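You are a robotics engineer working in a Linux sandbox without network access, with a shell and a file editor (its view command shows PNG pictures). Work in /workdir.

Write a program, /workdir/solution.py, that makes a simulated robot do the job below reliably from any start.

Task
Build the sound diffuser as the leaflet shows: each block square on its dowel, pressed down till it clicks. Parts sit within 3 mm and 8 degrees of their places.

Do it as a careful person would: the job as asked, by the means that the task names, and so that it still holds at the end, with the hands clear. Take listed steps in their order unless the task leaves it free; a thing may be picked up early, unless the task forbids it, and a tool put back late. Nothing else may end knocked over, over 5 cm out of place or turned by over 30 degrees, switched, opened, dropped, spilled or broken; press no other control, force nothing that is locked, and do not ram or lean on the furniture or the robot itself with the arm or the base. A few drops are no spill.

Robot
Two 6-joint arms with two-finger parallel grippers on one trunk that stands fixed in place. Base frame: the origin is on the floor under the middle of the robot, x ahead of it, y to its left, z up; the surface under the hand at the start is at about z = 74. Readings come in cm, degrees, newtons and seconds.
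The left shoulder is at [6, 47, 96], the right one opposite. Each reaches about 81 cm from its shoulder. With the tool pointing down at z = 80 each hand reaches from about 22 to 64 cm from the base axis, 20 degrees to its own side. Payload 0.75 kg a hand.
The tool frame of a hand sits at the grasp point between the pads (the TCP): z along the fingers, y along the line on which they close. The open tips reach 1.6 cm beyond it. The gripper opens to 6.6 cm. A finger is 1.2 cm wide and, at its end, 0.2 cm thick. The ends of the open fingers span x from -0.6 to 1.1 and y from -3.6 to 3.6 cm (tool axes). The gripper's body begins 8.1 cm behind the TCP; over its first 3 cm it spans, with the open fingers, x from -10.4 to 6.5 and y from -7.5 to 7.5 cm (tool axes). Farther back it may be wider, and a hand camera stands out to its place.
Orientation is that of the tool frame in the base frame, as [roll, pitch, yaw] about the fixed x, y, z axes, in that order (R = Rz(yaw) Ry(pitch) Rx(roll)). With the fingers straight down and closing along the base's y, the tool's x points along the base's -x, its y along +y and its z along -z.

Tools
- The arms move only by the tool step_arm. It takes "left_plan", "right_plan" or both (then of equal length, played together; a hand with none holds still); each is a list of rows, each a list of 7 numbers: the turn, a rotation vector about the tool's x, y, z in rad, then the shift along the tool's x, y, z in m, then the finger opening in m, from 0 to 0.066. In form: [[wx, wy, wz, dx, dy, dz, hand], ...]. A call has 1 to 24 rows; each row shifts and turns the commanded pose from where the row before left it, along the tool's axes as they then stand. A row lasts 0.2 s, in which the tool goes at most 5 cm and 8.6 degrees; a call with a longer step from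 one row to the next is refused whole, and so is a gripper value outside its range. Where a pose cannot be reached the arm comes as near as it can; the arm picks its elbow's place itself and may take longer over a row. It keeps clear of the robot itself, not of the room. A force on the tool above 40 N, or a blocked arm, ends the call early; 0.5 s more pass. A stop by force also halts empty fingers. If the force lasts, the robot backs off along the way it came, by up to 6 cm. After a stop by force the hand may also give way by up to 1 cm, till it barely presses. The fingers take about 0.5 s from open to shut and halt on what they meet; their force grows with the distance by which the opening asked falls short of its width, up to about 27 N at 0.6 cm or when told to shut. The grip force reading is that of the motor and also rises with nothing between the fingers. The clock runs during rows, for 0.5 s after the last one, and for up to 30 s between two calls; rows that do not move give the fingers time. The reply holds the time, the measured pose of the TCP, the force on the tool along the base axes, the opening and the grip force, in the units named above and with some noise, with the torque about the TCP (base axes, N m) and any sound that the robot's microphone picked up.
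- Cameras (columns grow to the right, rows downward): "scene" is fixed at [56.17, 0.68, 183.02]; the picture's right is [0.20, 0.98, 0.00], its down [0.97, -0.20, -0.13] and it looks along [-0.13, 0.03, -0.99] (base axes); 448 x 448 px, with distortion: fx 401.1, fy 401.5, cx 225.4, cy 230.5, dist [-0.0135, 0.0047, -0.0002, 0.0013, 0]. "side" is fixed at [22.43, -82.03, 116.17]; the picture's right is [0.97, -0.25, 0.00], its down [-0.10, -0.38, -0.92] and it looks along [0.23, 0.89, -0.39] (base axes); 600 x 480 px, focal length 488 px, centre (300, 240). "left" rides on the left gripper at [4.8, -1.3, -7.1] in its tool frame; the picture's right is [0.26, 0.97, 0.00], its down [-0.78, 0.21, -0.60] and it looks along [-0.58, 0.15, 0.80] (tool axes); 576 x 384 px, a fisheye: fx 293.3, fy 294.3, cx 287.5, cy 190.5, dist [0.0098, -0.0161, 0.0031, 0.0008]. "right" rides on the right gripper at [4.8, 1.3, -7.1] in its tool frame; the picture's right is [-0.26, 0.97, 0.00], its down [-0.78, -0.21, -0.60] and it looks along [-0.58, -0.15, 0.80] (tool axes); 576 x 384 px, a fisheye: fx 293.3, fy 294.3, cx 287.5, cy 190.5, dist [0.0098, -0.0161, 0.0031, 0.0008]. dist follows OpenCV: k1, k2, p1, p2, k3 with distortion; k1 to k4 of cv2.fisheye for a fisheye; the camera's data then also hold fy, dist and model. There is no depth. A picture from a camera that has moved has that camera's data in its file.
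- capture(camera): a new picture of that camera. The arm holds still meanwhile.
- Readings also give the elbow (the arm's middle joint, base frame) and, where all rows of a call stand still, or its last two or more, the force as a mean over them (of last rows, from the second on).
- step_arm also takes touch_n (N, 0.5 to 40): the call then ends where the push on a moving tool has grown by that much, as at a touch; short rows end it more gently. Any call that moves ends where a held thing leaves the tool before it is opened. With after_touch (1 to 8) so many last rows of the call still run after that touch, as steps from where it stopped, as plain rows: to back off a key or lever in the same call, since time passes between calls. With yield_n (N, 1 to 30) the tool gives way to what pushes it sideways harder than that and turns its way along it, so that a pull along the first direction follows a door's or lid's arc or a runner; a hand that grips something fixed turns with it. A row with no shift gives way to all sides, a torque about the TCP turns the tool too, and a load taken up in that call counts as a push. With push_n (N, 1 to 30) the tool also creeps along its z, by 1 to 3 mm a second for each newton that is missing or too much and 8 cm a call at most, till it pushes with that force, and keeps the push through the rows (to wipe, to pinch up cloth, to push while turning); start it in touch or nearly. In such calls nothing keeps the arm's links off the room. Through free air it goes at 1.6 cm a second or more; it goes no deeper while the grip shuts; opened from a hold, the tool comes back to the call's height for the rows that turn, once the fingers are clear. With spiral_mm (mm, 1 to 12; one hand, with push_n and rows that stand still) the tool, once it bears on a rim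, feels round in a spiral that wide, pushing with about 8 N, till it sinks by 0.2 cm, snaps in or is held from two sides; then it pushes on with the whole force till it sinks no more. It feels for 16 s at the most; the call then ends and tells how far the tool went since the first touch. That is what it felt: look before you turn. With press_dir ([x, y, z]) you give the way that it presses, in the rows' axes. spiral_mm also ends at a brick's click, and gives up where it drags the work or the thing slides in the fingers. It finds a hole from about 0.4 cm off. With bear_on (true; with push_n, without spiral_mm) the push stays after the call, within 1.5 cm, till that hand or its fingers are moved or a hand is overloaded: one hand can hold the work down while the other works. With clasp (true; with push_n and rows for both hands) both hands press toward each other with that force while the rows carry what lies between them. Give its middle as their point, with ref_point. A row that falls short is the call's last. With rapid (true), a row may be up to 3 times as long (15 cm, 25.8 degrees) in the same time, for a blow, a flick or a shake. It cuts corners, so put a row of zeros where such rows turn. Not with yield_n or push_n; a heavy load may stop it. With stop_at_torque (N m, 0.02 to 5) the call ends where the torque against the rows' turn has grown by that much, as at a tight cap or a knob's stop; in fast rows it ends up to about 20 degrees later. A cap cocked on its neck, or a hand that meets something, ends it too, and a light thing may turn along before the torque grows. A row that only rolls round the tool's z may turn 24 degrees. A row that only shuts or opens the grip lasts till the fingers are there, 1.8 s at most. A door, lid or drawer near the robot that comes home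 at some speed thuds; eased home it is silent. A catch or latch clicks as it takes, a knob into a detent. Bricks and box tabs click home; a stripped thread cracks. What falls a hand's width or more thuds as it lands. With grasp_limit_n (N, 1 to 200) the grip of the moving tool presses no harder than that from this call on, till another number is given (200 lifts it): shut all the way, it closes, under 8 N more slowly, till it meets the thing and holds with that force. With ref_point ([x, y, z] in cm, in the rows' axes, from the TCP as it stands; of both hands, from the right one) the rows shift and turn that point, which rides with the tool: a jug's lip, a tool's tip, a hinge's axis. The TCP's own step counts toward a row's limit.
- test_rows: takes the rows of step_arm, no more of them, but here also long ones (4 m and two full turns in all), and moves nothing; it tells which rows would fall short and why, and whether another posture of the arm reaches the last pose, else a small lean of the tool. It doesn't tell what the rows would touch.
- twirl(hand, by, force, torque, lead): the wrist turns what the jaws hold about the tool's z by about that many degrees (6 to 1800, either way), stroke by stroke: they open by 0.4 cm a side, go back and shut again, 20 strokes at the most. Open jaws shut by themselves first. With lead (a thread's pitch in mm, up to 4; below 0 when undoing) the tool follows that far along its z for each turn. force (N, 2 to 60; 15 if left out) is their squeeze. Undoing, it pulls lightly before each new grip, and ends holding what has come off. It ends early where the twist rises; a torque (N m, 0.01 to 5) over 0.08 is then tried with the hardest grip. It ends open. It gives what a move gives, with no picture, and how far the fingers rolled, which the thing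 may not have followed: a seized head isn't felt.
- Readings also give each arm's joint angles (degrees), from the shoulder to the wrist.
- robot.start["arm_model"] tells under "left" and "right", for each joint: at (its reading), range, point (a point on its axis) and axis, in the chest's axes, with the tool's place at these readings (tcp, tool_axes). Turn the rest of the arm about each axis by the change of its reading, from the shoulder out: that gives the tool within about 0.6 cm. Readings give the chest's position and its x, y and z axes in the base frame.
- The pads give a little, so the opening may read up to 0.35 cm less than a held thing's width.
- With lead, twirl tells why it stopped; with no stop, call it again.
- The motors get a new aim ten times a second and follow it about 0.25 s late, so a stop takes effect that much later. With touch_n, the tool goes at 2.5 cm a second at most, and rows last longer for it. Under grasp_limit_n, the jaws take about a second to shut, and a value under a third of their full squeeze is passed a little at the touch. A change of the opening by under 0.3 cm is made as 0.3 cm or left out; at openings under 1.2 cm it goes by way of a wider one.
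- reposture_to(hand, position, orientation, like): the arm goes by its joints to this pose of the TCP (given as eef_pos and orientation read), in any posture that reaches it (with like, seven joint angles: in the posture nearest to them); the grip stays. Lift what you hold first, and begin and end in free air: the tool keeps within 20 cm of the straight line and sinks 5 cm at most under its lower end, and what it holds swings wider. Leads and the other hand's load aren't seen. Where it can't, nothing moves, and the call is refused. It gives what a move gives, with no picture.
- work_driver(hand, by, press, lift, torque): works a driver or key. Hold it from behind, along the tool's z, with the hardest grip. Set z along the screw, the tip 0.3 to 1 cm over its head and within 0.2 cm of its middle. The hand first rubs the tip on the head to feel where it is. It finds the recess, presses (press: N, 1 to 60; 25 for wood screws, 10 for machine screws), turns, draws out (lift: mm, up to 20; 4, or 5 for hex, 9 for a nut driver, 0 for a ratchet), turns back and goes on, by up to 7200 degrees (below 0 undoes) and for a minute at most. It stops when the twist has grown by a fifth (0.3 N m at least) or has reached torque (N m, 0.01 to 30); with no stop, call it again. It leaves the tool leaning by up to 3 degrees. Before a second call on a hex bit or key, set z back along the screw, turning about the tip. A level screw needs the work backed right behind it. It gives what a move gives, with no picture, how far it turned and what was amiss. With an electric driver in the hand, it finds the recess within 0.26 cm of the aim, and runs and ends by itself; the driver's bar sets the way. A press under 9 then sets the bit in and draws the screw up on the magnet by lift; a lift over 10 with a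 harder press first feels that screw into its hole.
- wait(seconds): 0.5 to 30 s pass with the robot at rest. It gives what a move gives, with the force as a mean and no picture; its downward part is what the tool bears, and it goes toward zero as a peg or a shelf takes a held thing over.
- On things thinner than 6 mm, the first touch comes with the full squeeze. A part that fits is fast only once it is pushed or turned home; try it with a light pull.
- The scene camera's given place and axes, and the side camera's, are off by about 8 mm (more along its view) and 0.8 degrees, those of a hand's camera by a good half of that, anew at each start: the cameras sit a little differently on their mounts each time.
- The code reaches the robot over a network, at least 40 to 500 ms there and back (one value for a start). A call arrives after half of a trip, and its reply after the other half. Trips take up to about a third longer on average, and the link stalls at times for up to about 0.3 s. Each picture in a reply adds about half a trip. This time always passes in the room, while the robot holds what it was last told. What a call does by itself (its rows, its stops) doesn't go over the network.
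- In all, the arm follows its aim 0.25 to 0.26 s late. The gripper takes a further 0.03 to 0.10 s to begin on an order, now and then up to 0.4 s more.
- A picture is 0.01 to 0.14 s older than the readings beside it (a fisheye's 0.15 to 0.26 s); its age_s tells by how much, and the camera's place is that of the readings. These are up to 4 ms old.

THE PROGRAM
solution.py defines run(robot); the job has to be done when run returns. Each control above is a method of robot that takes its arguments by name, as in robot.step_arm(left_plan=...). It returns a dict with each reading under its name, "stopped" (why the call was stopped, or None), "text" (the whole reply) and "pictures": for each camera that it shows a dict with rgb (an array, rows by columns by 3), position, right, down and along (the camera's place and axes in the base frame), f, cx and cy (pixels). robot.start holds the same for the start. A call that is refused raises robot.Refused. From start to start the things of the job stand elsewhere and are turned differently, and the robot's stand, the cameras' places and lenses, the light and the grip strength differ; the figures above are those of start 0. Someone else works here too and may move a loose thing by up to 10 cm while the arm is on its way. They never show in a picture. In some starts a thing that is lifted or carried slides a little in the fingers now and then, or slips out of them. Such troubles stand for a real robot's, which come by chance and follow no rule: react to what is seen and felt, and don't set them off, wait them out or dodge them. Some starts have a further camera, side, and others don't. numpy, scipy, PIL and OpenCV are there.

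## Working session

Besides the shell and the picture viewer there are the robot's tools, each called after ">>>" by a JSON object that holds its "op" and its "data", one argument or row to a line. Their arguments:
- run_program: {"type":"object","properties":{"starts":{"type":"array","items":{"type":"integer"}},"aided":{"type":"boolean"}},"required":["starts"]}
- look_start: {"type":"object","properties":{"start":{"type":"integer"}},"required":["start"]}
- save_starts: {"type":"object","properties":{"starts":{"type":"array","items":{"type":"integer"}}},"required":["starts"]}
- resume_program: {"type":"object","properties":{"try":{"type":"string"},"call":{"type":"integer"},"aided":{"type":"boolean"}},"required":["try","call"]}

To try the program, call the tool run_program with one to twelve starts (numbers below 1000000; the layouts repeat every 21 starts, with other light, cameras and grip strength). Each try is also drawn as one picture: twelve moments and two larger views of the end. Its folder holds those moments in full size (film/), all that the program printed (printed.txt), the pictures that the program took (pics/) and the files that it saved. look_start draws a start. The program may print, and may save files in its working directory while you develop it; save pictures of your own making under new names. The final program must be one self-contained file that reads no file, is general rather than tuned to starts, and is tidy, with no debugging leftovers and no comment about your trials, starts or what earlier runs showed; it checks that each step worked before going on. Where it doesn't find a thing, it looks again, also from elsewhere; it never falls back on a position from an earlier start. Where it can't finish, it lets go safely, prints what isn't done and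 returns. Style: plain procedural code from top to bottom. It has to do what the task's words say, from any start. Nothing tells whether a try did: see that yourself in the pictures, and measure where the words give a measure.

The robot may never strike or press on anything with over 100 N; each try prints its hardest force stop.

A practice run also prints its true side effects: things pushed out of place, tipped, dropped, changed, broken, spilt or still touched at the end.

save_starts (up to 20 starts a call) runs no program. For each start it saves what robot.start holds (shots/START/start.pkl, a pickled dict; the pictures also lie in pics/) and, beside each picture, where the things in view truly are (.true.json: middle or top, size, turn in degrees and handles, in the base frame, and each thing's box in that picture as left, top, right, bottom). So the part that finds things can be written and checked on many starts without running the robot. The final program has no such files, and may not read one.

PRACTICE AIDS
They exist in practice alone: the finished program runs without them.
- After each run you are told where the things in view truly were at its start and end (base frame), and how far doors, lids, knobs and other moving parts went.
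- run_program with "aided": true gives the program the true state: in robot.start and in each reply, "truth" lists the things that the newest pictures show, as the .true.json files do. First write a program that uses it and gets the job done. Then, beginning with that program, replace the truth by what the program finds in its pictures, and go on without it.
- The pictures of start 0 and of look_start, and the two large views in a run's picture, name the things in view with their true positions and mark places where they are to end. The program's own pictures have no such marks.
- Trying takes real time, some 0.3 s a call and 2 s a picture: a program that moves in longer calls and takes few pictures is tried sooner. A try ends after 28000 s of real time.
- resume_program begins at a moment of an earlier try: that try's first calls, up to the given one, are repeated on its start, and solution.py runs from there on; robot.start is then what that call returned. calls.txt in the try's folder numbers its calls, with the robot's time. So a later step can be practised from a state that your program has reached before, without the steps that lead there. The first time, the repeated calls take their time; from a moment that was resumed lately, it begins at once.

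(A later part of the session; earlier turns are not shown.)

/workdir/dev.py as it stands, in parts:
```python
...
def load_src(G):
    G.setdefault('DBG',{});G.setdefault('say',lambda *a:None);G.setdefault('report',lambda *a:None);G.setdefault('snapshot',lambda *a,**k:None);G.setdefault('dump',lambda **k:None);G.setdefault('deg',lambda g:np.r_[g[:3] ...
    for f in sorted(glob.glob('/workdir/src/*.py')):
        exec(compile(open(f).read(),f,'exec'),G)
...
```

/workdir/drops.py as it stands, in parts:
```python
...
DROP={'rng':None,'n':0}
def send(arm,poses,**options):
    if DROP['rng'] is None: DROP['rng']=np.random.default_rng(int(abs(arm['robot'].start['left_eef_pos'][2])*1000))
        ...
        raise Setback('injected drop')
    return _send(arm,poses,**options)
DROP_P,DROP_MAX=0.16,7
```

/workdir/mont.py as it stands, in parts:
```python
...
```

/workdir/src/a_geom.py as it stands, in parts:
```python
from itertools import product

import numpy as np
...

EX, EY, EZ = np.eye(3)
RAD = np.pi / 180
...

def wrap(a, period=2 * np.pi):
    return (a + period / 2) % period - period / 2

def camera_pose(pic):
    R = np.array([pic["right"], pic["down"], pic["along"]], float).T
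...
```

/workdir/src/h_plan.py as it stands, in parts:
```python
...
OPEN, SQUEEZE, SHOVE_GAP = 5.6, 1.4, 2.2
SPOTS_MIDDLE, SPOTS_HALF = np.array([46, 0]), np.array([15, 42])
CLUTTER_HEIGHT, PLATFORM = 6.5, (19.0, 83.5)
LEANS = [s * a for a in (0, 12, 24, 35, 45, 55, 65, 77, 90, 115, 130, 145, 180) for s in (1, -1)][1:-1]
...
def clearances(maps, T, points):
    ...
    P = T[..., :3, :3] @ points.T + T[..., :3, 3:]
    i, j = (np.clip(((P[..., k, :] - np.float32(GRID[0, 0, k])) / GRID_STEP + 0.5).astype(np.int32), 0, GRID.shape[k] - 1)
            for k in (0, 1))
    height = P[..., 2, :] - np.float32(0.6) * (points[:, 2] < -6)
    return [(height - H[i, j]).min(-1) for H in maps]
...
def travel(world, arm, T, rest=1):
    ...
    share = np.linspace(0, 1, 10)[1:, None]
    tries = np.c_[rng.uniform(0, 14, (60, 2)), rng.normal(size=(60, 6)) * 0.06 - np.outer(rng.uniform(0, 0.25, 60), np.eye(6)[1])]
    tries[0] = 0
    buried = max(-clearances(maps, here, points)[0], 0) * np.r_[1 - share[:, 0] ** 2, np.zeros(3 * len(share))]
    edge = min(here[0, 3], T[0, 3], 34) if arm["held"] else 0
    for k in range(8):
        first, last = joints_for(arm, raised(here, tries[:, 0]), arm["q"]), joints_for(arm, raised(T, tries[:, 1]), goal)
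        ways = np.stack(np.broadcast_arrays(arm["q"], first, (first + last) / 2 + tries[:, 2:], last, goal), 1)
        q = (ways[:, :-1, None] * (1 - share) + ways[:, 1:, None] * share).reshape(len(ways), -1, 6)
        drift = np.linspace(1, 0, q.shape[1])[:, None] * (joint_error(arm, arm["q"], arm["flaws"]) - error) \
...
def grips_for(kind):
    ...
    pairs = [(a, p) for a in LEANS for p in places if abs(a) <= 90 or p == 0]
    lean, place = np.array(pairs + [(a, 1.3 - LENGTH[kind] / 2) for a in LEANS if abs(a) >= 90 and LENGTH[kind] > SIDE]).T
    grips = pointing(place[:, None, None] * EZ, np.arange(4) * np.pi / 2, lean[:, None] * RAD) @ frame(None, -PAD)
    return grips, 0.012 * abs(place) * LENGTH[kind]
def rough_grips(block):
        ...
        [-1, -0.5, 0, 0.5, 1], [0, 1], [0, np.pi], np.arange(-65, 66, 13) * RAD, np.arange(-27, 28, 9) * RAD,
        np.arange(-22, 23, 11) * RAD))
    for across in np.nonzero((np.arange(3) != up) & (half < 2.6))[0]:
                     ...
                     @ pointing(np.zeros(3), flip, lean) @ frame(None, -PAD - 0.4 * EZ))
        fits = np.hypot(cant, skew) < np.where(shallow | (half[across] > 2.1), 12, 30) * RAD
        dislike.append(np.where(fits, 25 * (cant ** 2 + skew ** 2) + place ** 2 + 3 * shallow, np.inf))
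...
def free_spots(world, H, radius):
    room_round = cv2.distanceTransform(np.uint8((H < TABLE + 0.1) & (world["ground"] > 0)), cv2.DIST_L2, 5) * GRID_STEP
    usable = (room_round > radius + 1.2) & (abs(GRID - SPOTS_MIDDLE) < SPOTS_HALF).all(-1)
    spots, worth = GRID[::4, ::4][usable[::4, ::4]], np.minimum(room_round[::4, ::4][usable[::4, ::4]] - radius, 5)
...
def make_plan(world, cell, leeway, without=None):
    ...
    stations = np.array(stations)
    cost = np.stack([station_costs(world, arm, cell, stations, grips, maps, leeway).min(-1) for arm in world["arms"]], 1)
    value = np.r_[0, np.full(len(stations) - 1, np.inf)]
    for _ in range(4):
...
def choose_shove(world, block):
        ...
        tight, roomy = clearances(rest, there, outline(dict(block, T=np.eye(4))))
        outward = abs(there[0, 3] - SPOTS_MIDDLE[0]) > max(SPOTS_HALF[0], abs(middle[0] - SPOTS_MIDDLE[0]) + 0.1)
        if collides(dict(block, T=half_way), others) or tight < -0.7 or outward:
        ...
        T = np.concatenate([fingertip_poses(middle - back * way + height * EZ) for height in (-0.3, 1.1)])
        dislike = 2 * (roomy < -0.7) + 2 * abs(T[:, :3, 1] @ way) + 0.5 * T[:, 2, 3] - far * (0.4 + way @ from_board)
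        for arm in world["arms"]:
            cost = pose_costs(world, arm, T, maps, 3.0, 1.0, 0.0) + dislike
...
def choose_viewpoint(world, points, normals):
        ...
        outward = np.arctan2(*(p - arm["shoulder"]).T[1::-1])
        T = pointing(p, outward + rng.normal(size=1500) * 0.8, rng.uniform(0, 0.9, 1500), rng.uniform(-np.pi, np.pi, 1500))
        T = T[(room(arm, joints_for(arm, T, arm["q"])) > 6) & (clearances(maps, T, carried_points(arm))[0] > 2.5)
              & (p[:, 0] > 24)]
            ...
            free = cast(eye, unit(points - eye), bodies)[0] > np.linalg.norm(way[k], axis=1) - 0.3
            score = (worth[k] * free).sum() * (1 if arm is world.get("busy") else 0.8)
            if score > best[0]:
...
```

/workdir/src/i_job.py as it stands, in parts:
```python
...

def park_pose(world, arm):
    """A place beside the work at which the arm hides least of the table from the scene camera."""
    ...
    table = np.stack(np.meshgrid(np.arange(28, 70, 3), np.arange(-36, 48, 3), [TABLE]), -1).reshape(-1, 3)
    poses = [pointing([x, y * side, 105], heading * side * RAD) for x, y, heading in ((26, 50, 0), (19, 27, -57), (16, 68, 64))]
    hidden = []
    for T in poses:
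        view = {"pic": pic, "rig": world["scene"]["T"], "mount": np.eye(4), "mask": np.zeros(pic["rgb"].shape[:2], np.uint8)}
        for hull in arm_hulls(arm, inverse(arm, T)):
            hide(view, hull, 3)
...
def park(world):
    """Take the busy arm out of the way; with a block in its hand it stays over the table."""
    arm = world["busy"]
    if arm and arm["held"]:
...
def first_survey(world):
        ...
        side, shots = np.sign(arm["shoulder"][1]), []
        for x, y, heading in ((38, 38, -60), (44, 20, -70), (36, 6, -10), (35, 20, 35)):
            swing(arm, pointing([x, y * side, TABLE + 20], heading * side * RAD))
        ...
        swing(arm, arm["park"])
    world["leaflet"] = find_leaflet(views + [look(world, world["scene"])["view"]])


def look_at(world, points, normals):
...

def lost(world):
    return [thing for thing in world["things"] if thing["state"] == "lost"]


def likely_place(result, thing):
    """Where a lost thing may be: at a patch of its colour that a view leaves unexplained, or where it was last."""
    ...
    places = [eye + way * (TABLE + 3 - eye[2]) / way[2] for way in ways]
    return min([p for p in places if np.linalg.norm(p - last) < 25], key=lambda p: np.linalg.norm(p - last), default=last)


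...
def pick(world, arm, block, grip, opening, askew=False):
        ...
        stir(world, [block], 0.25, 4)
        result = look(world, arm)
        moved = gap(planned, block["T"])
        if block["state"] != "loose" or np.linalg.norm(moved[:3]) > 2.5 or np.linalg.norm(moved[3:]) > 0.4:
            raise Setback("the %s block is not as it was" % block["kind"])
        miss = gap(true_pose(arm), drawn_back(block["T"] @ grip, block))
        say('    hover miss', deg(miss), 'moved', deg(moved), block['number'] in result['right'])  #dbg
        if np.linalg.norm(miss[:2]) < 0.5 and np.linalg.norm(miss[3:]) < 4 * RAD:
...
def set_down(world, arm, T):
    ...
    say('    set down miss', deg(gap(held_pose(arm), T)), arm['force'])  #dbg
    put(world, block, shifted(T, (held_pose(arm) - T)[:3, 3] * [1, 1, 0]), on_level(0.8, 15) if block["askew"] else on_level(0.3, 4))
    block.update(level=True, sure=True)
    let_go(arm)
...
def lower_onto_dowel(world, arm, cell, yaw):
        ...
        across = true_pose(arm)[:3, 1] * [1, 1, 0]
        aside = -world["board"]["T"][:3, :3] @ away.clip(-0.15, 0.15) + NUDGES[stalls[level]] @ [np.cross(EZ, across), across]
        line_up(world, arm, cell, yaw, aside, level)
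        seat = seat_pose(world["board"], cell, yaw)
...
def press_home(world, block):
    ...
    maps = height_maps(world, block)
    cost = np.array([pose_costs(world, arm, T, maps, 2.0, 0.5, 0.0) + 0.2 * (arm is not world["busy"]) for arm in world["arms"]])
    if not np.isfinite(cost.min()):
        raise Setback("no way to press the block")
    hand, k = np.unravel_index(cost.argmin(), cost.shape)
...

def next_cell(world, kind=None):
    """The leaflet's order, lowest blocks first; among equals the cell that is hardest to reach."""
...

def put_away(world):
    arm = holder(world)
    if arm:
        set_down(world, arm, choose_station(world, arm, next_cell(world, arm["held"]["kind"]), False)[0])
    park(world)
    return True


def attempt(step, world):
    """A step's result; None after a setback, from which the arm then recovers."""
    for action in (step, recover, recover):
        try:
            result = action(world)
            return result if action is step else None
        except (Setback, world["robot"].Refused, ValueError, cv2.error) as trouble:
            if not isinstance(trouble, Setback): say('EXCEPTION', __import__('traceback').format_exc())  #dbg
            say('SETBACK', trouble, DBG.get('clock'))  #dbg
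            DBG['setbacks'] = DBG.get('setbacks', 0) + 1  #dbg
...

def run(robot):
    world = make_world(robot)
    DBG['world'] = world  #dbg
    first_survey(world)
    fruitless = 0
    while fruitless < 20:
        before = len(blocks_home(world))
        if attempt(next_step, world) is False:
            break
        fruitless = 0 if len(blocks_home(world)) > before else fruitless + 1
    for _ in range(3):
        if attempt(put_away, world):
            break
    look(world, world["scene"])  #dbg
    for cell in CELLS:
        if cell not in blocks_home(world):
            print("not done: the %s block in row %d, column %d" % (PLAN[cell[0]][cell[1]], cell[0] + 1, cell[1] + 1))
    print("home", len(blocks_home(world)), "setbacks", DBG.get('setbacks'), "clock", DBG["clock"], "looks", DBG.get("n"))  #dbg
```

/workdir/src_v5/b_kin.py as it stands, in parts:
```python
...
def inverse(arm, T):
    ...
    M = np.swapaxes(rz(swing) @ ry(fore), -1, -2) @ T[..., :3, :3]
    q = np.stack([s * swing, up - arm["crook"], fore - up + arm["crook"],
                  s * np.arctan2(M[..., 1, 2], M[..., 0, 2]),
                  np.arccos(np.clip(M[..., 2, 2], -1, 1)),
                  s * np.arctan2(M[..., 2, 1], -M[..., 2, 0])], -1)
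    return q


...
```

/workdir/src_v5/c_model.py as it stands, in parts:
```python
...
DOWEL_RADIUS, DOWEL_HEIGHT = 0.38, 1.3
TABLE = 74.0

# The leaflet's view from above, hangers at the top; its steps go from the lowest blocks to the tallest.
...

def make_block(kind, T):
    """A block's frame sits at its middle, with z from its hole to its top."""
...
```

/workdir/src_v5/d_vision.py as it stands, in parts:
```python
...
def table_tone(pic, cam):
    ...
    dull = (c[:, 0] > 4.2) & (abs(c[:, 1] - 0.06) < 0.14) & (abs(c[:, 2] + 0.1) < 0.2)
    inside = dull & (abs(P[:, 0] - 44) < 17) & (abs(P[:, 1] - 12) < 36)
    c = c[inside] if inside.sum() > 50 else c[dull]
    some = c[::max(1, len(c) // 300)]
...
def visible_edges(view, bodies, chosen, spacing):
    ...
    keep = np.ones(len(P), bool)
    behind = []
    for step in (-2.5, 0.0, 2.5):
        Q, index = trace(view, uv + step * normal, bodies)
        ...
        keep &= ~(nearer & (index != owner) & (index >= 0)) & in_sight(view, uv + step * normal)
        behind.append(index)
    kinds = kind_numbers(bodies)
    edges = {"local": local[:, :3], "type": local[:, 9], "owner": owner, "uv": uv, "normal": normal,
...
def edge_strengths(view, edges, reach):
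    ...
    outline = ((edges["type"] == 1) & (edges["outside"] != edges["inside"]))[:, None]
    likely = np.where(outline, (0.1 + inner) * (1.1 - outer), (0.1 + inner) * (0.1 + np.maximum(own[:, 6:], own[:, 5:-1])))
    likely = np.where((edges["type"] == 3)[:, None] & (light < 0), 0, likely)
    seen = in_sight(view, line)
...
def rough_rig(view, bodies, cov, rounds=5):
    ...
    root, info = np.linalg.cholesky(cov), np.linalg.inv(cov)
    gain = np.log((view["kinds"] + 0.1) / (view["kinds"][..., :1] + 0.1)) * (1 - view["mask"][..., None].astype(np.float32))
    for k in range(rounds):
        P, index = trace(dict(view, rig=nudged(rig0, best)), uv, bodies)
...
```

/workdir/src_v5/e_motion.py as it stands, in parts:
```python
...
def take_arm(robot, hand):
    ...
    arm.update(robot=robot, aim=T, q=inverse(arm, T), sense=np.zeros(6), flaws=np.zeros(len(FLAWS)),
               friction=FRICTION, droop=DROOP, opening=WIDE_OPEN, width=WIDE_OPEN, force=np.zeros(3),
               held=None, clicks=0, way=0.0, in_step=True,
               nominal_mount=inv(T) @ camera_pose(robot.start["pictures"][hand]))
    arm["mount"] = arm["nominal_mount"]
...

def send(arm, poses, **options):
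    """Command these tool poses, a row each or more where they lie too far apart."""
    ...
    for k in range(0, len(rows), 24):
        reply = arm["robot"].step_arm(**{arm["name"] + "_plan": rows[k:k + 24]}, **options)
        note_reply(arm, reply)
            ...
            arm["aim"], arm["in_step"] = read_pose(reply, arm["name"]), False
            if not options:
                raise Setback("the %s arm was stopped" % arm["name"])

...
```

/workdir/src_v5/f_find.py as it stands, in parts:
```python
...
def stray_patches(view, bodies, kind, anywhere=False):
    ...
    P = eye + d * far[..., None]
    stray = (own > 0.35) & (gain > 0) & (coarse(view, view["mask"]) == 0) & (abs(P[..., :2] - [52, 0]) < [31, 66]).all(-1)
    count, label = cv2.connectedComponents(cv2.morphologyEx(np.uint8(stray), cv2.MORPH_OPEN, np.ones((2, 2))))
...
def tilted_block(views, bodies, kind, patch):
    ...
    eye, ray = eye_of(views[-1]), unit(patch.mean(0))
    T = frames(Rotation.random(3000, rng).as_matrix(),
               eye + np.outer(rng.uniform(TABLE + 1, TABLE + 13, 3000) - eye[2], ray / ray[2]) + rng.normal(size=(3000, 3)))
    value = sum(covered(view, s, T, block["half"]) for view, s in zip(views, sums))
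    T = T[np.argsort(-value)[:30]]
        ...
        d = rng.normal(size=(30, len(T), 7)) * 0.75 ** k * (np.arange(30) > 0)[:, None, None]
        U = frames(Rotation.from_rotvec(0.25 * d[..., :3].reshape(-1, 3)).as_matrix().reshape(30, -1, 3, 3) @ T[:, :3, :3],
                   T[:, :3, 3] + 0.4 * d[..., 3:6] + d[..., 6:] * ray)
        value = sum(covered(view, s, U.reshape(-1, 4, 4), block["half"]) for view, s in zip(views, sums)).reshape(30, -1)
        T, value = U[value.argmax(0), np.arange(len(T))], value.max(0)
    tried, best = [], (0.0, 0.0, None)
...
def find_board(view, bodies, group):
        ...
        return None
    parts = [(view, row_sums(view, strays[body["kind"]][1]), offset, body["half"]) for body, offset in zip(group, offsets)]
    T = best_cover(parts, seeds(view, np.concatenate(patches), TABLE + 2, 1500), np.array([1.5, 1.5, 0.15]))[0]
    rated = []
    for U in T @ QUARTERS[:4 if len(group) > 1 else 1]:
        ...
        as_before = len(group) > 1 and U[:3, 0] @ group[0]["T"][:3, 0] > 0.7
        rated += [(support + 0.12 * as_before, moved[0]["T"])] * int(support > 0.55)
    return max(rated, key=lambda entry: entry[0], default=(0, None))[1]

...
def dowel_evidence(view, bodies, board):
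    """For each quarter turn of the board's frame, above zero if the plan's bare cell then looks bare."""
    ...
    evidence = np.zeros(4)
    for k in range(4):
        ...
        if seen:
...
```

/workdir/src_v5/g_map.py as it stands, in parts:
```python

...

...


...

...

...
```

```bash
cd /workdir && cat > t48.py <<'E'
# where can a fallen block be got from?
from dev import *
import sys
load_src(globals())
F='runs/018_start132';L=read_log(F);n=max(l['n'] for l in L if l['what']=='before');w,_,_=restore(F,n,L)
block=loose(w,'teal')[0];rng=np.random.default_rng(int(sys.argv[1]));w['failed']=[]
for b in loose(w,'brown'): b.update(state='lost',sought=True)
cell=next_cell(w);block['T']=frame(None,[40,40,0])@resting('teal','lies');plan=make_plan(w,cell,1.0,block)
def status(): 
    if np.isfinite(choose_grip(w,plan,block,1.0)[0]): return 'g'
    if np.isfinite(choose_rough_grip(w,block)[0]): return 'r'
import collections;C=collections.Counter()
while sum(C.values())<150:
    p=w['board']['T'][:3,3]+rng.uniform(-19,19,3);block['T']=frame(rz(rng.uniform(0,6.3)),[p[0],p[1],0])@resting('teal','lies')
    others=[t for t in known(w)+scenery(w) if t is not block]
    if collides(dict(block,half=block['half']+.45,T=shifted(block['T'],.05*EZ)),others) or corners(block)[:,0].max()>w['leaflet']['foot'][0,3]: continue
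    s=status();T0=block['T']
    if not s:
        s=''
        for k in range(5):
            c,a,T,st=choose_shove(w,block)
            if not np.isfinite(c): s+='X';break
            s+='s';block['T']=shifted(block['T'],st-SHOVE_GAP*unit(st));r=status()
            if r: s+=r;break
        print(s,T0[:2,3],T0[:2,2],block['T'][:2,3])
    C[s]+=1
print(C)
E
python3 t48.py 0 | tail -32
```

```text
sssss [62.05  4.95] [ 0.11 -0.99] [62.05  1.95]
ssX [60.08  9.23] [-0.04  1.  ] [60.86  3.34]
sr [60.06  2.14] [-0.17  0.98] [60.84  5.04]
sX [62.69  6.39] [0.15 0.99] [62.69  3.39]
X [60.39  6.91] [-0.2  -0.98] [60.39  6.91]
X [61.36  0.56] [-1.   -0.03] [61.36  0.56]
sX [62.2   6.16] [-0.05  1.  ] [62.2   3.16]
Counter({'g': 123, 'r': 20, 'sX': 2, 'X': 2, 'sssss': 1, 'ssX': 1, 'sr': 1})
```

```bash
cd /workdir && python3 - <<'E'
from sub import *
sub('h_plan.py','np.arange(-22, 23, 11) * RAD','np.arange(-33, 34, 11) * RAD')
sub('h_plan.py','(half[across] > 2.1), 12, 30)','(half[across] > 2.1), 12, 39)')
E
python3 t48.py 0 | tail -12; python3 t45.py 018_start128 018_start131 018_start132
```

```text
sssss [62.05  4.95] [ 0.11 -0.99] [62.05  1.95]
ssX [60.08  9.23] [-0.04  1.  ] [60.86  3.34]
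sr [60.06  2.14] [-0.17  0.98] [60.84  5.04]
sX [62.69  6.39] [0.15 0.99] [62.69  3.39]
X [60.39  6.91] [-0.2  -0.98] [60.39  6.91]
X [61.36  0.56] [-1.   -0.03] [61.36  0.56]
sX [62.2   6.16] [-0.05  1.  ] [62.2   3.16]
Counter({'g': 123, 'r': 20, 'sX': 2, 'X': 2, 'sssss': 1, 'ssX': 1, 'sr': 1})
018_start128 [46.92 11.82 78.08] rough 2.9 ('left', array([46.46, 11.48, 78.86]), array([ 0.61,  0.31, -0.72]), array([-0.48, -0.83,  0.11]), array([-0.  , -0.16, -0.99]), 6.6) 0.1s
   shove 43.3 ('left', array([46.92, 18.19, 79.32]), array([-0.  , -0.31, -0.95]), array([-0. , -5.2,  0. ])) 0.1s leaflet [66.67  6.53]
018_start131 [51.54 -4.74 78.84] rough 7.1 ('right', array([53.14, -4.82, 81.11]), array([ 0.5 , -0.04, -0.86]), array([-1.31,  0.04,  2.46]), array([-0.16, -0.92,  0.37]), 6.6) 0.0s
   shove inf None 0.0s leaflet [67.34 -3.56]
018_start132 [62.74  3.75 76.  ] rough inf None 0.0s
   shove inf None 0.1s leaflet [66.26  5.62]
```

```bash
cd /workdir && python3 - <<'E'
from sub import *
sub('h_plan.py','np.arange(-33, 34, 11) * RAD','np.arange(-22, 23, 11) * RAD')
sub('h_plan.py','(half[across] > 2.1), 12, 39)','(half[across] > 2.1), 12, 30)')
sub('h_plan.py','+ 0.5 * T[:, 2, 3] - far','+ 0.5 * (T[:, 2, 3] - middle[2]) - far')
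# a_geom
sub('a_geom.py','from itertools import product\n','''"""Builds the sound diffuser: each block goes onto its dowel, the lowest first, and is pressed till it clicks.

Every picture is matched with a model of the board and the blocks, which also tells how far the arms' readings are
off. A block that cannot be seated straight from where it lies is set down in between and gripped anew.
"""
from itertools import product
''')
# b_kin
sub('b_kin.py','''    q = np.stack([s * swing, up - arm["crook"], fore - up + arm["crook"],
                  s * np.arctan2(M[..., 1, 2], M[..., 0, 2]),
                  np.arccos(np.clip(M[..., 2, 2], -1, 1)),
                  s * np.arctan2(M[..., 2, 1], -M[..., 2, 0])], -1)
    return q
''','''    return np.stack([s * swing, up - arm["crook"], fore - up + arm["crook"],
                     s * np.arctan2(M[..., 1, 2], M[..., 0, 2]),
                     np.arccos(np.clip(M[..., 2, 2], -1, 1)),
                     s * np.arctan2(M[..., 2, 1], -M[..., 2, 0])], -1)
''')
# d_vision
sub('d_vision.py','''    likely = np.where(outline, (0.1 + inner) * (1.1 - outer), (0.1 + inner) * (0.1 + np.maximum(own[:, 6:], own[:, 5:-1])))
''','''    likely = (0.1 + inner) * np.where(outline, 1.1 - outer, 0.1 + np.maximum(own[:, 6:], own[:, 5:-1]))
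''')
sub('d_vision.py','''    gain = np.log((view["kinds"] + 0.1) / (view["kinds"][..., :1] + 0.1)) * (1 - view["mask"][..., None].astype(np.float32))
''','''    gain = np.log((view["kinds"] + 0.1) / (view["kinds"][..., :1] + 0.1)) * (view["mask"][..., None] == 0)
''')
sub('d_vision.py','''    inside = dull & (abs(P[:, 0] - 44) < 17) & (abs(P[:, 1] - 12) < 36)
''','''    inside = dull & within(P, BARE_TOP)
''')
sub('c_model.py','''TABLE = 74.0
''','''
# The height of the work top, and stretches of it (x from, x to, y from, y to): where things are sought, where its
# own grey shows, and where blocks may be set down.
TABLE = 74.0
SEARCHED, BARE_TOP, SET_DOWN = (21, 83, -66, 66), (27, 61, -24, 48), (31, 61, -42, 42)
''')
sub('c_model.py','''def make_block(''','''def within(P, stretch):
    return (P[..., 0] > stretch[0]) & (P[..., 0] < stretch[1]) & (P[..., 1] > stretch[2]) & (P[..., 1] < stretch[3])


def make_block(''')
# f_find
sub('f_find.py','''(coarse(view, view["mask"]) == 0) & (abs(P[..., :2] - [52, 0]) < [31, 66]).all(-1)''','''(coarse(view, view["mask"]) == 0) & within(P, SEARCHED)''')
sub('f_find.py','''    T = frames(Rotation.random(3000, rng).as_matrix(),
               eye + np.outer(rng.uniform(TABLE + 1, TABLE + 13, 3000) - eye[2], ray / ray[2]) + rng.normal(size=(3000, 3)))
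''','''    turns = Rotation.random(3000, rng).as_matrix()
    on_ray = eye + np.outer(rng.uniform(TABLE + 1, TABLE + 13, 3000) - eye[2], ray / ray[2])
    T = frames(turns, on_ray + rng.normal(size=(3000, 3)))
''')
sub('f_find.py','''        U = frames(Rotation.from_rotvec(0.25 * d[..., :3].reshape(-1, 3)).as_matrix().reshape(30, -1, 3, 3) @ T[:, :3, :3],
                   T[:, :3, 3] + 0.4 * d[..., 3:6] + d[..., 6:] * ray)
        value = sum(covered(view, s, U.reshape(-1, 4, 4), block["half"]) for view, s in zip(views, sums)).reshape(30, -1)
''','''        turns = Rotation.from_rotvec(0.25 * d[..., :3].reshape(-1, 3)).as_matrix().reshape(30, -1, 3, 3)
        U = frames(turns @ T[:, :3, :3], T[:, :3, 3] + 0.4 * d[..., 3:6] + d[..., 6:] * ray)
        value = sum(covered(view, s, U.reshape(-1, 4, 4), block["half"]) for view, s in zip(views, sums))
        value = value.reshape(30, -1)
''')
sub('f_find.py','''    parts = [(view, row_sums(view, strays[body["kind"]][1]), offset, body["half"]) for body, offset in zip(group, offsets)]
''','''    parts = [(view, row_sums(view, strays[body["kind"]][1]), offset, body["half"])
             for body, offset in zip(group, offsets)]
''')
sub('f_find.py','''        seen = unevenness(view, bodies, board["T"] @ frame(rz(k * np.pi / 2)) @ frame(None, dowel_foot(bare) + 0.5 * EZ), 0.9)
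''','''        seen = unevenness(view, bodies, board["T"] @ QUARTERS[k] @ frame(None, dowel_foot(bare) + 0.5 * EZ), 0.9)
''')
sub('f_find.py','''    bare = [(r, c) for r in range(4) for c in range(4) if not PLAN[r][c]][0]
''','''    bare = next(cell for cell in product(range(4), repeat=2) if cell not in CELLS)
''')
sub('f_find.py','''        rated += [(support + 0.12 * as_before, moved[0]["T"])] * int(support > 0.55)
''','''        if support > 0.55:
            rated.append((support + 0.12 * as_before, moved[0]["T"]))
''')
# g_map
sub('g_map.py','the map: a Kalman filter over cameras, arms and things','the map (a Kalman filter)')
sub('g_map.py','''"leaflet": None,
            "busy": None, "failed": [], "views": [], "cov": block_diag(*parts), "ground": np.zeros(GRID.shape[:2]), "rng": np.random.default_rng(0)}
''','''"leaflet": None,
            "busy": None, "failed": [], "views": [], "cov": block_diag(*parts), "ground": np.zeros(GRID.shape[:2]),
            "rng": np.random.default_rng(0)}
''')
sub('g_map.py','''    wrong = (other > 0.25 * own + stray) & (edges[:, 1] < 0.85 * edges[:, 0] + 3) | (edges[:, 1] < 0.4 * edges[:, 0] - few)
    right = ~wrong & (own > 12) & (edges[:, 1] > 0.5 * edges[:, 0] + 1)
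''','''    sought, found = edges.T
    wrong = (other > 0.25 * own + stray) & (found < 0.85 * sought + 3) | (found < 0.4 * sought - few)
    right = ~wrong & (own > 12) & (found > 0.5 * sought + 1)
''')
sub('g_map.py','''    vague = ~wrong & (edges[:, 1] < 0.75 * edges[:, 0] - 2)
    sharp = (edges[:, 0] > 30) & (edges[:, 1] > 0.8 * edges[:, 0])
''','''    vague = ~wrong & (found < 0.75 * sought - 2)
    sharp = (sought > 30) & (found > 0.8 * sought)
''')
sub('g_map.py','''board["T"] @ frame(rz(turns * np.pi / 2)), np.roll''','''board["T"] @ QUARTERS[turns], np.roll''')
sub('g_map.py','''def commit(world, result):
''','''def commit(world, result):
    """Take a match into the map."""
''')
# h_plan
sub('h_plan.py','SPOTS_MIDDLE, SPOTS_HALF = np.array([46, 0]), np.array([15, 42])\n','')
sub('h_plan.py','(abs(GRID - SPOTS_MIDDLE) < SPOTS_HALF).all(-1)','within(GRID, SET_DOWN)')
sub('h_plan.py','''abs(there[0, 3] - SPOTS_MIDDLE[0]) > max(SPOTS_HALF[0], abs(middle[0] - SPOTS_MIDDLE[0]) + 0.1)''','''not min(SET_DOWN[0], middle[0] - 0.1) < there[0, 3] < max(SET_DOWN[1], middle[0] + 0.1)''')
sub('h_plan.py','''    i, j = (np.clip(((P[..., k, :] - np.float32(GRID[0, 0, k])) / GRID_STEP + 0.5).astype(np.int32), 0, GRID.shape[k] - 1)
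            for k in (0, 1))
''','''    i, j = (np.int32((P[..., k, :] - np.float32(GRID[0, 0, k])) / GRID_STEP + 0.5).clip(0, GRID.shape[k] - 1)
            for k in (0, 1))
''')
sub('h_plan.py','''    tries = np.c_[rng.uniform(0, 14, (60, 2)), rng.normal(size=(60, 6)) * 0.06 - np.outer(rng.uniform(0, 0.25, 60), np.eye(6)[1])]
    tries[0] = 0
''','''    # A try: how far the tool rises at the start and at the goal, and how far each joint swerves half way.
    tries = np.c_[rng.uniform(0, 14, (60, 2)), rng.normal(size=(60, 6)) * 0.06]
    tries[:, 3] -= rng.uniform(0, 0.25, 60)
    tries[0] = 0
''')
sub('h_plan.py','''        ways = np.stack(np.broadcast_arrays(arm["q"], first, (first + last) / 2 + tries[:, 2:], last, goal), 1)
''','''        ways = np.stack(np.broadcast_arrays(arm["q"], first, (first + last) / 2 + tries[:, 2:], last, goal), 1)
''')
sub('h_plan.py','''        first, last = joints_for(arm, raised(here, tries[:, 0]), arm["q"]), joints_for(arm, raised(T, tries[:, 1]), goal)
''','''        first = joints_for(arm, raised(here, tries[:, 0]), arm["q"])
        last = joints_for(arm, raised(T, tries[:, 1]), goal)
''')
sub('h_plan.py','''    lean, place = np.array(pairs + [(a, 1.3 - LENGTH[kind] / 2) for a in LEANS if abs(a) >= 90 and LENGTH[kind] > SIDE]).T
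''','''    pairs += [(a, 1.3 - LENGTH[kind] / 2) for a in LEANS if abs(a) >= 90 and LENGTH[kind] > SIDE]
    lean, place = np.array(pairs).T
''')
sub('h_plan.py','''    cost = np.stack([station_costs(world, arm, cell, stations, grips, maps, leeway).min(-1) for arm in world["arms"]], 1)
''','''    cost = np.stack([station_costs(world, arm, cell, stations, grips, maps, leeway) for arm in world["arms"]], 1).min(-1)
''')
sub('h_plan.py','''        T = pointing(p, outward + rng.normal(size=1500) * 0.8, rng.uniform(0, 0.9, 1500), rng.uniform(-np.pi, np.pi, 1500))
''','''        heading, tilt = outward + rng.normal(size=1500) * 0.8, rng.uniform(0, 0.9, 1500)
        T = pointing(p, heading, tilt, rng.uniform(-np.pi, np.pi, 1500))
''')
sub('h_plan.py','world.get("busy")','world["busy"]')
# i_job
sub('i_job.py','''    poses = [pointing([x, y * side, 105], heading * side * RAD) for x, y, heading in ((26, 50, 0), (19, 27, -57), (16, 68, 64))]
    hidden = []
    for T in poses:
        view = {"pic": pic, "rig": world["scene"]["T"], "mount": np.eye(4), "mask": np.zeros(pic["rgb"].shape[:2], np.uint8)}
''','''    poses, hidden = [pointing([x, y * side, TABLE + 31], heading * side * RAD) for x, y, heading in PARKING], []
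    for T in poses:
        view = {"pic": pic, "rig": world["scene"]["T"], "mount": np.eye(4), "mask": np.zeros_like(pic["rgb"][..., 0])}
''')
sub('i_job.py','''def park_pose(''','''# Places of the left hand (x, y, heading), mirrored for the right one: for waiting, and for the first look round.
PARKING = ((26, 50, 0), (19, 27, -57), (16, 68, 64))
TOUR = ((38, 38, -60), (44, 20, -70), (36, 6, -10), (35, 20, 35))


def park_pose(''')
sub('i_job.py','in ((38, 38, -60), (44, 20, -70), (36, 6, -10), (35, 20, 35)):','in TOUR:')
sub('i_job.py','''    return min([p for p in places if np.linalg.norm(p - last) < 25], key=lambda p: np.linalg.norm(p - last), default=last)
''','''    nearest = min(places, key=lambda place: np.linalg.norm(place - last), default=last)
    return nearest if np.linalg.norm(nearest - last) < 25 else last
''')
sub('i_job.py','''    put(world, block, shifted(T, (held_pose(arm) - T)[:3, 3] * [1, 1, 0]), on_level(0.8, 15) if block["askew"] else on_level(0.3, 4))
''','''    doubt = on_level(0.8, 15) if block["askew"] else on_level(0.3, 4)
    put(world, block, shifted(T, (held_pose(arm) - T)[:3, 3] * [1, 1, 0]), doubt)
''')
sub('i_job.py','''        aside = -world["board"]["T"][:3, :3] @ away.clip(-0.15, 0.15) + NUDGES[stalls[level]] @ [np.cross(EZ, across), across]
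''','''        nudge = NUDGES[stalls[level]] @ [np.cross(EZ, across), across]
        aside = nudge - world["board"]["T"][:3, :3] @ away.clip(-0.15, 0.15)
''')
sub('i_job.py','''    cost = np.array([pose_costs(world, arm, T, maps, 2.0, 0.5, 0.0) + 0.2 * (arm is not world["busy"]) for arm in world["arms"]])
''','''    cost = np.array([pose_costs(world, arm, T, maps, 2.0, 0.5, 0.0) + 0.2 * (arm is not world["busy"])
                     for arm in world["arms"]])
''')
E
for f in src/*.py; do awk -v f=$f 'length($0)>120 && $0 !~ /#dbg$/ {print f":"NR": "$0}' $f; done
```

```text
src/h_plan.py:198:     cost = np.stack([station_costs(world, arm, cell, stations, grips, maps, leeway) for arm in world["arms"]], 1).min(-1)
src/h_plan.py:270:         dislike = 2 * (roomy < -0.7) + 2 * abs(T[:, :3, 1] @ way) + 0.5 * (T[:, 2, 3] - middle[2]) - far * (0.4 + way @ from_board)
```

```bash
cd /workdir && python3 - <<'E'
from sub import *
sub('h_plan.py','''    cost = np.stack([station_costs(world, arm, cell, stations, grips, maps, leeway) for arm in world["arms"]], 1).min(-1)
''','''    cost = np.stack([station_costs(world, arm, cell, stations, grips, maps, leeway).min(-1)
                     for arm in world["arms"]], 1)
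''')
sub('h_plan.py','''        dislike = 2 * (roomy < -0.7) + 2 * abs(T[:, :3, 1] @ way) + 0.5 * (T[:, 2, 3] - middle[2]) - far * (0.4 + way @ from_board)
''','''        dislike = 2 * (roomy < -0.7) + 2 * abs(T[:, :3, 1] @ way) + 0.5 * T[:, 2, 3] - far * (0.4 + way @ from_board)
''')
sub('i_job.py','''    world["leaflet"] = find_leaflet(views + [look(world, world["scene"])["view"]])
''','''    world["leaflet"] = find_leaflet(views + [look(world, world["scene"])["view"]])
    return True
''')
swap('i_job.py','def put_away','def attempt','''def put_away(world):
    arm = holder(world)
    if arm:
        set_down(world, arm, choose_station(world, arm, next_cell(world, arm["held"]["kind"]), False)[0])


def lay_down(world):
    """Lower a block for which there is no proper place onto whatever is under it, and let go."""
    arm = holder(world)
    if arm:
        height = clearances([heights(world, 0.2)], true_pose(arm), carried_points(arm))[0]
        glide(arm, raised(true_pose(arm), 0.2 - height), 1.0, 0, False)
        put(world, arm["held"], held_pose(arm), spread(1.0, 8))
        let_go(arm)


''')
swap('i_job.py','def run(robot)',None,'''def run(robot):
    world = make_world(robot)
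    DBG['world'] = world  #dbg
    surveyed = any(attempt(first_survey, world) for _ in range(3))
    fruitless = 0
    while surveyed and fruitless < PATIENCE:
        before = len(blocks_home(world))
        if attempt(next_step, world) is False:
            break
        fruitless = 0 if len(blocks_home(world)) > before else fruitless + 1
    for step in (put_away, put_away, lay_down, park, park, park):
        attempt(step, world)
    look(world, world["scene"])  #dbg
    for row, column in CELLS:
        if (row, column) not in blocks_home(world):
            print("not done: the %s block in row %d, column %d" % (PLAN[row][column], row + 1, column + 1))
    print("%d of %d blocks have clicked home" % (len(blocks_home(world)), len(CELLS)))
    print("setbacks", DBG.get('setbacks'), "clock", DBG["clock"], "looks", DBG.get("n"), "home", len(blocks_home(world)))  #dbg
''')
sub('i_job.py','''def next_cell(''','''# So many steps in a row may pass without a further block getting home.
PATIENCE = 24


def next_cell(''')
sub('e_motion.py','def send(arm, poses, **options):','def send(arm, poses):')
sub('e_motion.py','rows[k:k + 24]}, **options)','rows[k:k + 24]})')
sub('e_motion.py','''            if not options:
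                raise Setback("the %s arm was stopped" % arm["name"])''','''            raise Setback("the %s arm was stopped" % arm["name"])''')
E
sed -i 's/def send(arm,poses,\*\*options)/def send(arm,poses)/; s/_send(arm,poses,\*\*options)/_send(arm,poses)/' drops.py
cat > lint.py <<'E'
import ast,sys,builtins,re
src=open('solution.py').read();t=ast.parse(src)
loads=[n.id for n in ast.walk(t) if isinstance(n,ast.Name) and isinstance(n.ctx,ast.Load)]
top=set()
for n in t.body:
    names=[n.name] if isinstance(n,(ast.FunctionDef,ast.ClassDef)) else [a.asname or a.name for a in n.names] if isinstance(n,(ast.Import,ast.ImportFrom)) else [x.id for tt in getattr(n,'targets',[]) for x in ast.walk(tt) if isinstance(x,ast.Name)]
    for k in names:
        if k in top: print('dup',k)
        top.add(k)
        if k not in loads and k!='run': print('unused top',k)
for f in t.body:
    if isinstance(f,ast.FunctionDef):
        st={n.id for n in ast.walk(f) if isinstance(n,ast.Name) and isinstance(n.ctx,ast.Store)}|{a.arg for a in ast.walk(f) if isinstance(a,ast.arg)}|{x.name for x in ast.walk(f) if isinstance(x,(ast.FunctionDef,ast.ExceptHandler)) and x is not f and x.name}
        ld={n.id for n in ast.walk(f) if isinstance(n,ast.Name) and isinstance(n.ctx,ast.Load)}
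        for k in st-ld-{'_'}: print('unused local',f.name,k)
        for k in ld-st-top-set(dir(builtins)): print('UNDEFINED',f.name,k)
        for k in st&top: print('shadows',f.name,k)
keys=re.findall(r'"(\w+)"\s*:|(\w+)=',src)
for i,l in enumerate(src.split('\n')):
    if len(l)>120: print('long',i+1)
    if re.search(r'DBG|say\(|dump\(|open\(|truth',l): print('debug?',i+1,l.strip()[:80])
print(len(src.split('\n')),'lines')
E
python3 build.py --final && python3 lint.py
```

```text
Traceback (most recent call last):
  File "/workdir/build.py", line 9, in <module>
    compile(text,'solution.py','exec')
    ~~~~~~~^^^^^^^^^^^^^^^^^^^^^^^^^^^
  File "solution.py", line 2172
    return None
IndentationError: expected an indented block after 'except' statement on line 2171
```

```bash
cd /workdir && python3 - <<'E'
from sub import *
sub('i_job.py','''ValueError, cv2.error) as trouble:
''','''ValueError, cv2.error) as trouble:
            world["trouble"] = str(trouble)
''')
sub('g_map.py','''            "rng": np.random.default_rng(0)}''','''            "trouble": None, "rng": np.random.default_rng(0)}''')
sub('i_job.py','''    for row, column in CELLS:
        if (row, column) not in blocks_home(world):
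            print("not done: the %s block in row %d, column %d" % (PLAN[row][column], row + 1, column + 1))
    print("%d of %d blocks have clicked home" % (len(blocks_home(world)), len(CELLS)))
''','''    missing = [cell for cell in CELLS if cell not in blocks_home(world)]
    for row, column in missing:
        print("not done: the %s block in row %d, column %d" % (PLAN[row][column], row + 1, column + 1))
    print("last setback: %s" % world["trouble"] if missing else "all blocks have clicked home")
''')
E
python3 build.py --final && python3 lint.py
```

```text
unused top EX
unused top wrap
shadows inverse swing
shadows edge_strengths line
shadows edge_strengths outline
shadows note_reply line
shadows paced corners
shadows find_lost lost
unused local pick result
2195 lines
```

```bash
cd /workdir && python3 - <<'E'
from sub import *
import re
sub('a_geom.py','EX, EY, EZ = np.eye(3)','EY, EZ = np.eye(3)[1:]')
swap('a_geom.py','def wrap(','def camera_pose','')
def within_fn(path,name,old,new):
    p='/workdir/src/'+path;s=open(p).read();a=s.index('def '+name+'(');m=re.search(r'\n\n\n',s[a:]);b=a+m.start() if m else len(s)
    body=re.sub(r'(?<![\w"])%s(?![\w"(])'%old,new,s[a:b]);print(body,'\n');open(p,'w').write(s[:a]+body+s[b:])
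within_fn('b_kin.py','inverse','swing','bearing')
within_fn('d_vision.py','edge_strengths','line','track')
within_fn('d_vision.py','edge_strengths','outline','border')
within_fn('e_motion.py','note_reply','line','text')
within_fn('e_motion.py','paced','corners','stops')
sub('g_map.py','''            lost = [t for t in world["things"] if t["kind"] == kind and t["state"] == "lost" and not t["cell"]]
            moved = any(block["T"] is not None for block in lost)
            found = find_block(world["views"] + [view], model, kind, moved and near) if lost else None''','''            missing = [thing for thing in lost(world) if thing["kind"] == kind and not thing["cell"]]
            moved = any(block["T"] is not None for block in missing)
            found = find_block(world["views"] + [view], model, kind, moved and near) if missing else None''')
sub('g_map.py','''            block = min(lost, key=lambda t: 30 if t["T"] is None else np.linalg.norm(t["T"][:3, 3] - found["T"][:3, 3]))''','''            block = min(missing, key=lambda t: 30 if t["T"] is None else np.linalg.norm((t["T"] - found["T"])[:3, 3]))''')
sub('i_job.py','''def lost(world):
    return [thing for thing in world["things"] if thing["state"] == "lost"]


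''','')
sub('g_map.py','def on_board(world):','''def lost(world):
    return [thing for thing in world["things"] if thing["state"] == "lost"]


def on_board(world):''')
sub('i_job.py','''        result = look(world, arm)
        moved = gap(planned''','''        look(world, arm)
        moved = gap(planned''')
sub('i_job.py',''', deg(moved), block['number'] in result['right'])''',', deg(moved))')
sub('i_job.py','''    result = look(world, arm)
    say('    hold change', deg(gap(before, arm['held']['hold'])), arm['held']['seen'], result['view']['held'][:3], 'width', arm['width'])  #dbg
    if slipped(arm):
        raise Setback("the block has slipped out")
    return result
''','''    look(world, arm)
    say('    hold change', deg(gap(before, arm['held']['hold'])), arm['held']['seen'], world['views'][-1]['held'][:3], 'width', arm['width'])  #dbg
    if slipped(arm):
        raise Setback("the block has slipped out")
''')
E
echo 'def wrap(a,period=2*np.pi): return (a+period/2)%period-period/2' >> dev.py; python3 build.py --final && python3 lint.py
```

```text
def inverse(arm, T):
    """Joint angles for tool frames T (elbow up, wrist bent down); the arm is straight where T is too far."""
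    s, a, b = arm["sign"], arm["upper"], arm["fore"]
    w = T[..., :3, 3] - arm["hand"] * T[..., :3, 2] - arm["shoulder"]
    d = np.linalg.norm(w, axis=-1)
    dd = np.clip(d, 5, a + b - 0.01)
    aim = np.arctan2(np.hypot(w[..., 0], w[..., 1]), w[..., 2])
    up = aim - np.arccos((a * a + dd * dd - b * b) / (2 * a * dd))
    fore = aim + np.arccos((b * b + dd * dd - a * a) / (2 * b * dd))
    bearing = np.arctan2(w[..., 1], w[..., 0])
    M = np.swapaxes(rz(bearing) @ ry(fore), -1, -2) @ T[..., :3, :3]
    return np.stack([s * bearing, up - arm["crook"], fore - up + arm["crook"],
                     s * np.arctan2(M[..., 1, 2], M[..., 0, 2]),
                     np.arccos(np.clip(M[..., 2, 2], -1, 1)),
                     s * np.arctan2(M[..., 2, 1], -M[..., 2, 0])], -1) 

def edge_strengths(view, edges, reach):
    """How much each place along an edge point's normal looks like that edge."""
    steps = np.arange(-reach - 3, reach + 4)
    track = edges["uv"][:, None] + steps[None, :, None] * edges["normal"][:, None]
    side = edges["normal"][:, None, ::-1] * [1, -1] * np.where(edges["type"] < 2, 1.3, 0.5)[:, None, None]
    colour = sample(view["soft"], np.stack([track - side, track, track + side])).mean(0)
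    change = colour[:, 4:-2] - colour[:, 2:-4]
    light = change.mean(-1)
    strength = np.sqrt(light ** 2 + 6 * ((change - light[..., None]) ** 2).mean(-1))
    kinds = sample(view["kinds"], track)
    board, cream = kinds[..., 1].copy(), kinds[..., 2].copy()
    kinds[..., 1] += cream * np.where(edges["outside"] == 2, 0.4, 0.8)[:, None]
    kinds[..., 2] += board * np.where(edges["outside"] == 1, 0.55, 0.8)[:, None]
    own = np.take_along_axis(kinds, edges["inside"][:, None, None], 2)[..., 0]
    inner, outer = np.maximum(own[:, :-6], own[:, 1:-5]), np.minimum(own[:, 6:], own[:, 5:-1])
    outline = ((edges["type"] == 1) & (edges["outside"] != edges["inside"]))[:, None]
    likely = (0.1 + inner) * np.where(outline, 1.1 - outer, 0.1 + np.maximum(own[:, 6:], own[:, 5:-1]))
    likely = np.where((edges["type"] == 3)[:, None] & (light < 0), 0, likely)
    seen = in_sight(view, track)
    return strength, likely * (seen[:, :-6] & seen[:, 3:-3] & seen[:, 6:]) 

def edge_strengths(view, edges, reach):
    """How much each place along an edge point's normal looks like that edge."""
    steps = np.arange(-reach - 3, reach + 4)
    track = edges["uv"][:, None] + steps[None, :, None] * edges["normal"][:, None]
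    side = edges["normal"][:, None, ::-1] * [1, -1] * np.where(edges["type"] < 2, 1.3, 0.5)[:, None, None]
    colour = sample(view["soft"], np.stack([track - side, track, track + side])).mean(0)
    change = colour[:, 4:-2] - colour[:, 2:-4]
    light = change.mean(-1)
    strength = np.sqrt(light ** 2 + 6 * ((change - light[..., None]) ** 2).mean(-1))
    kinds = sample(view["kinds"], track)
    board, cream = kinds[..., 1].copy(), kinds[..., 2].copy()
    kinds[..., 1] += cream * np.where(edges["outside"] == 2, 0.4, 0.8)[:, None]
    kinds[..., 2] += board * np.where(edges["outside"] == 1, 0.55, 0.8)[:, None]
    own = np.take_along_axis(kinds, edges["inside"][:, None, None], 2)[..., 0]
    inner, outer = np.maximum(own[:, :-6], own[:, 1:-5]), np.minimum(own[:, 6:], own[:, 5:-1])
    border = ((edges["type"] == 1) & (edges["outside"] != edges["inside"]))[:, None]
    likely = (0.1 + inner) * np.where(border, 1.1 - outer, 0.1 + np.maximum(own[:, 6:], own[:, 5:-1]))
    likely = np.where((edges["type"] == 3)[:, None] & (light < 0), 0, likely)
    seen = in_sight(view, track)
    return strength, likely * (seen[:, :-6] & seen[:, 3:-3] & seen[:, 6:]) 

def note_reply(arm, reply):
    hand = arm["name"]
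    note_pose(arm, read_pose(reply, hand))
    arm["width"], arm["force"] = reply[hand + "_opening"], np.array(reply[hand + "_contact_force"])
    heard = [text for text in reply["text"].split("\n") if text.startswith("heard")]
    arm["clicks"] += any("snap" in text or "click" in text for text in heard)
    DBG['clock'] = reply['clock']  #dbg
    if heard: say('      %s' % heard)  #dbg 

def paced(arm, stops, pace):
    """Rows along straight lines through these postures, slower at the two ends."""
    stops = np.array(stops)
    share = np.linspace(0, len(stops) - 1, 40 * (len(stops) - 1) + 1)
    dense = np.stack([np.interp(share, np.arange(len(stops)), c) for c in stops.T], 1)
    T = forward(arm, dense)
    shift = np.linalg.norm(np.diff(T[:, :3, 3], axis=0), axis=1)
    turn = np.linalg.norm(np.diff(T[:, :3, :3], axis=0), axis=(1, 2)) / np.sqrt(2)
    cost = np.max([shift / pace, turn / (7.5 * RAD), np.abs(np.diff(dense, axis=0)).max(1) / (9 * RAD)], 0)
    cost = np.r_[0, np.cumsum(cost + 1e-9)]
    n = int(cost[-1] + 0.6) + 2
    speed = np.minimum(1, np.minimum((np.arange(n) + 1) * 0.5, (n - np.arange(n)) ** 2 * 0.2))
    return np.stack([np.interp(np.cumsum(speed) / speed.sum() * cost[-1], cost, c) for c in dense.T], 1) 

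2190 lines
```

```bash
cd /workdir && python3 - <<'E'
import re,collections
s=open('solution.py').read()
keys=set(re.findall(r'"(\w+)":',s))|set(re.findall(r'[(, ](\w+)=',' '.join(re.findall(r'(?:update|dict)\(.*(?:\n {15,}.*)*',s))))|set(re.findall(r'\["(\w+)"\] *=[^=]',s))
for k in sorted(keys):
    reads=len(re.findall(r'\["%s"\](?! *=[^=])'%k,s))+len(re.findall(r'get\("%s"'%k,s))
    if reads<=1: print(k,reads,end='; ')
E
echo; for s in 128 131; do grep -n -B22 -m1 "SETBACK no" runs/018_start$s/out.txt | grep "\] scene\|\] left\|\] right" | tail -2; done; grep -n '"force"\|"clear"' solution.py
```

```text
A 1; _plan 0; brown 0; clear 0; cream 0; fisheye 0; force 0; in_step 1; inverted 0; lies 0; local 1; lost 0; maps 1; orange 0; owner 1; prior 1; pull 1; seated 0; sharp 1; span 1; stands 0; teal 0; told 1; trouble 1; vague 1; value 1; 
449-      [114] left known 16 right 10 vague [] wrong [] sup 388/403
806-      [193] right known 16 right 6 vague [0] wrong [] sup 234/272
807-      [194] scene known 16 right 16 vague [] wrong [] sup 193/199
563:             "inside": kinds[owner], "outside": kinds[behind[2]], "clear": (behind[2] < 0) | (behind[2] == owner)}
736:    arm["width"], arm["force"] = reply[hand + "_opening"], np.array(reply[hand + "_contact_force"])
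```

```bash
cd /workdir && python3 - <<'E'
from sub import *
sub('d_vision.py',', "clear": (behind[2] < 0) | (behind[2] == owner)}','}')
sub('e_motion.py','''    arm["width"], arm["force"] = reply[hand + "_opening"], np.array(reply[hand + "_contact_force"])
''','''    arm["width"] = reply[hand + "_opening"]
    arm["force"] = np.array(reply[hand + "_contact_force"])  #dbg
''')
sub('e_motion.py','''width=WIDE_OPEN, force=np.zeros(3),
               held=None, clicks=0, way=0.0, in_step=True,
               nominal_mount''','''width=WIDE_OPEN, held=None, clicks=0, way=0.0,
               in_step=True, nominal_mount''')
sub('d_vision.py','''    behind = []
    for step in (-2.5, 0.0, 2.5):''','''    for step in (-2.5, 0.0, 2.5):''')
sub('d_vision.py','''        behind.append(index)
''','')
sub('d_vision.py','kinds[behind[2]]}','kinds[index]}')
E
sed -n 460,466p runs/018_start128/out.txt | cut -c1-120; python3 mkres.py runs/018_start128 115; python3 build.py res.py
```

```text
SETBACK no orange block can be taken 733.6
      [115] scene known 16 right 9 vague [] wrong [] sup 154/163
  FETCH (2, 1) orange [46.91 11.82 78.08] [-0.07  0.87  0.48] cost inf left grip [0.35 0.   0.8 ] [ 0.  0. -1.] [-1.  0.
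  FETCH (2, 1) orange [46.91 11.82 78.08] [-0.07  0.87  0.48] cost inf left grip [0.35 0.   0.8 ] [ 0.  0. -1.] [-1.  0.
  HAUL [46.91 11.82 78.08] [-0.07  0.87  0.48] cost inf left grip [ 0.62 -0.75  0.02] [-0.55  0.52 -0.65] [-0.83 -0.45  
  FETCH (2, 1) orange [46.91 11.82 78.08] [-0.07  0.87  0.48] cost inf left grip [0.35 0.   0.8 ] [ 0.  0. -1.] [-1.  0.
  FETCH (2, 1) orange [46.91 11.82 78.08] [-0.07  0.87  0.48] cost inf left grip [0.35 0.   0.8 ] [ 0.  0. -1.] [-1.  0.
runs/018_start128/pics/443_scene.png scene 296810
```

```bash
cd /workdir && awk '$2>728 && $2<740' runs/018_start128/calls.txt; ls runs/018_start128/pics | tail -3;  awk '$2>1044 && $2<1052' runs/018_start131/calls.txt
```

```text
402 733.6 s step_arm
403 733.9 s capture
404 738.3 s step_arm
405 738.6 s capture
463_scene.png
466_scene.json
466_scene.png
769 1044.3 s step_arm
770 1045.2 s step_arm
771 1046.2 s step_arm
772 1048.2 s step_arm
773 1048.2 s capture
774 1048.7 s capture
775 1051.2 s step_arm
776 1051.2 s capture
```

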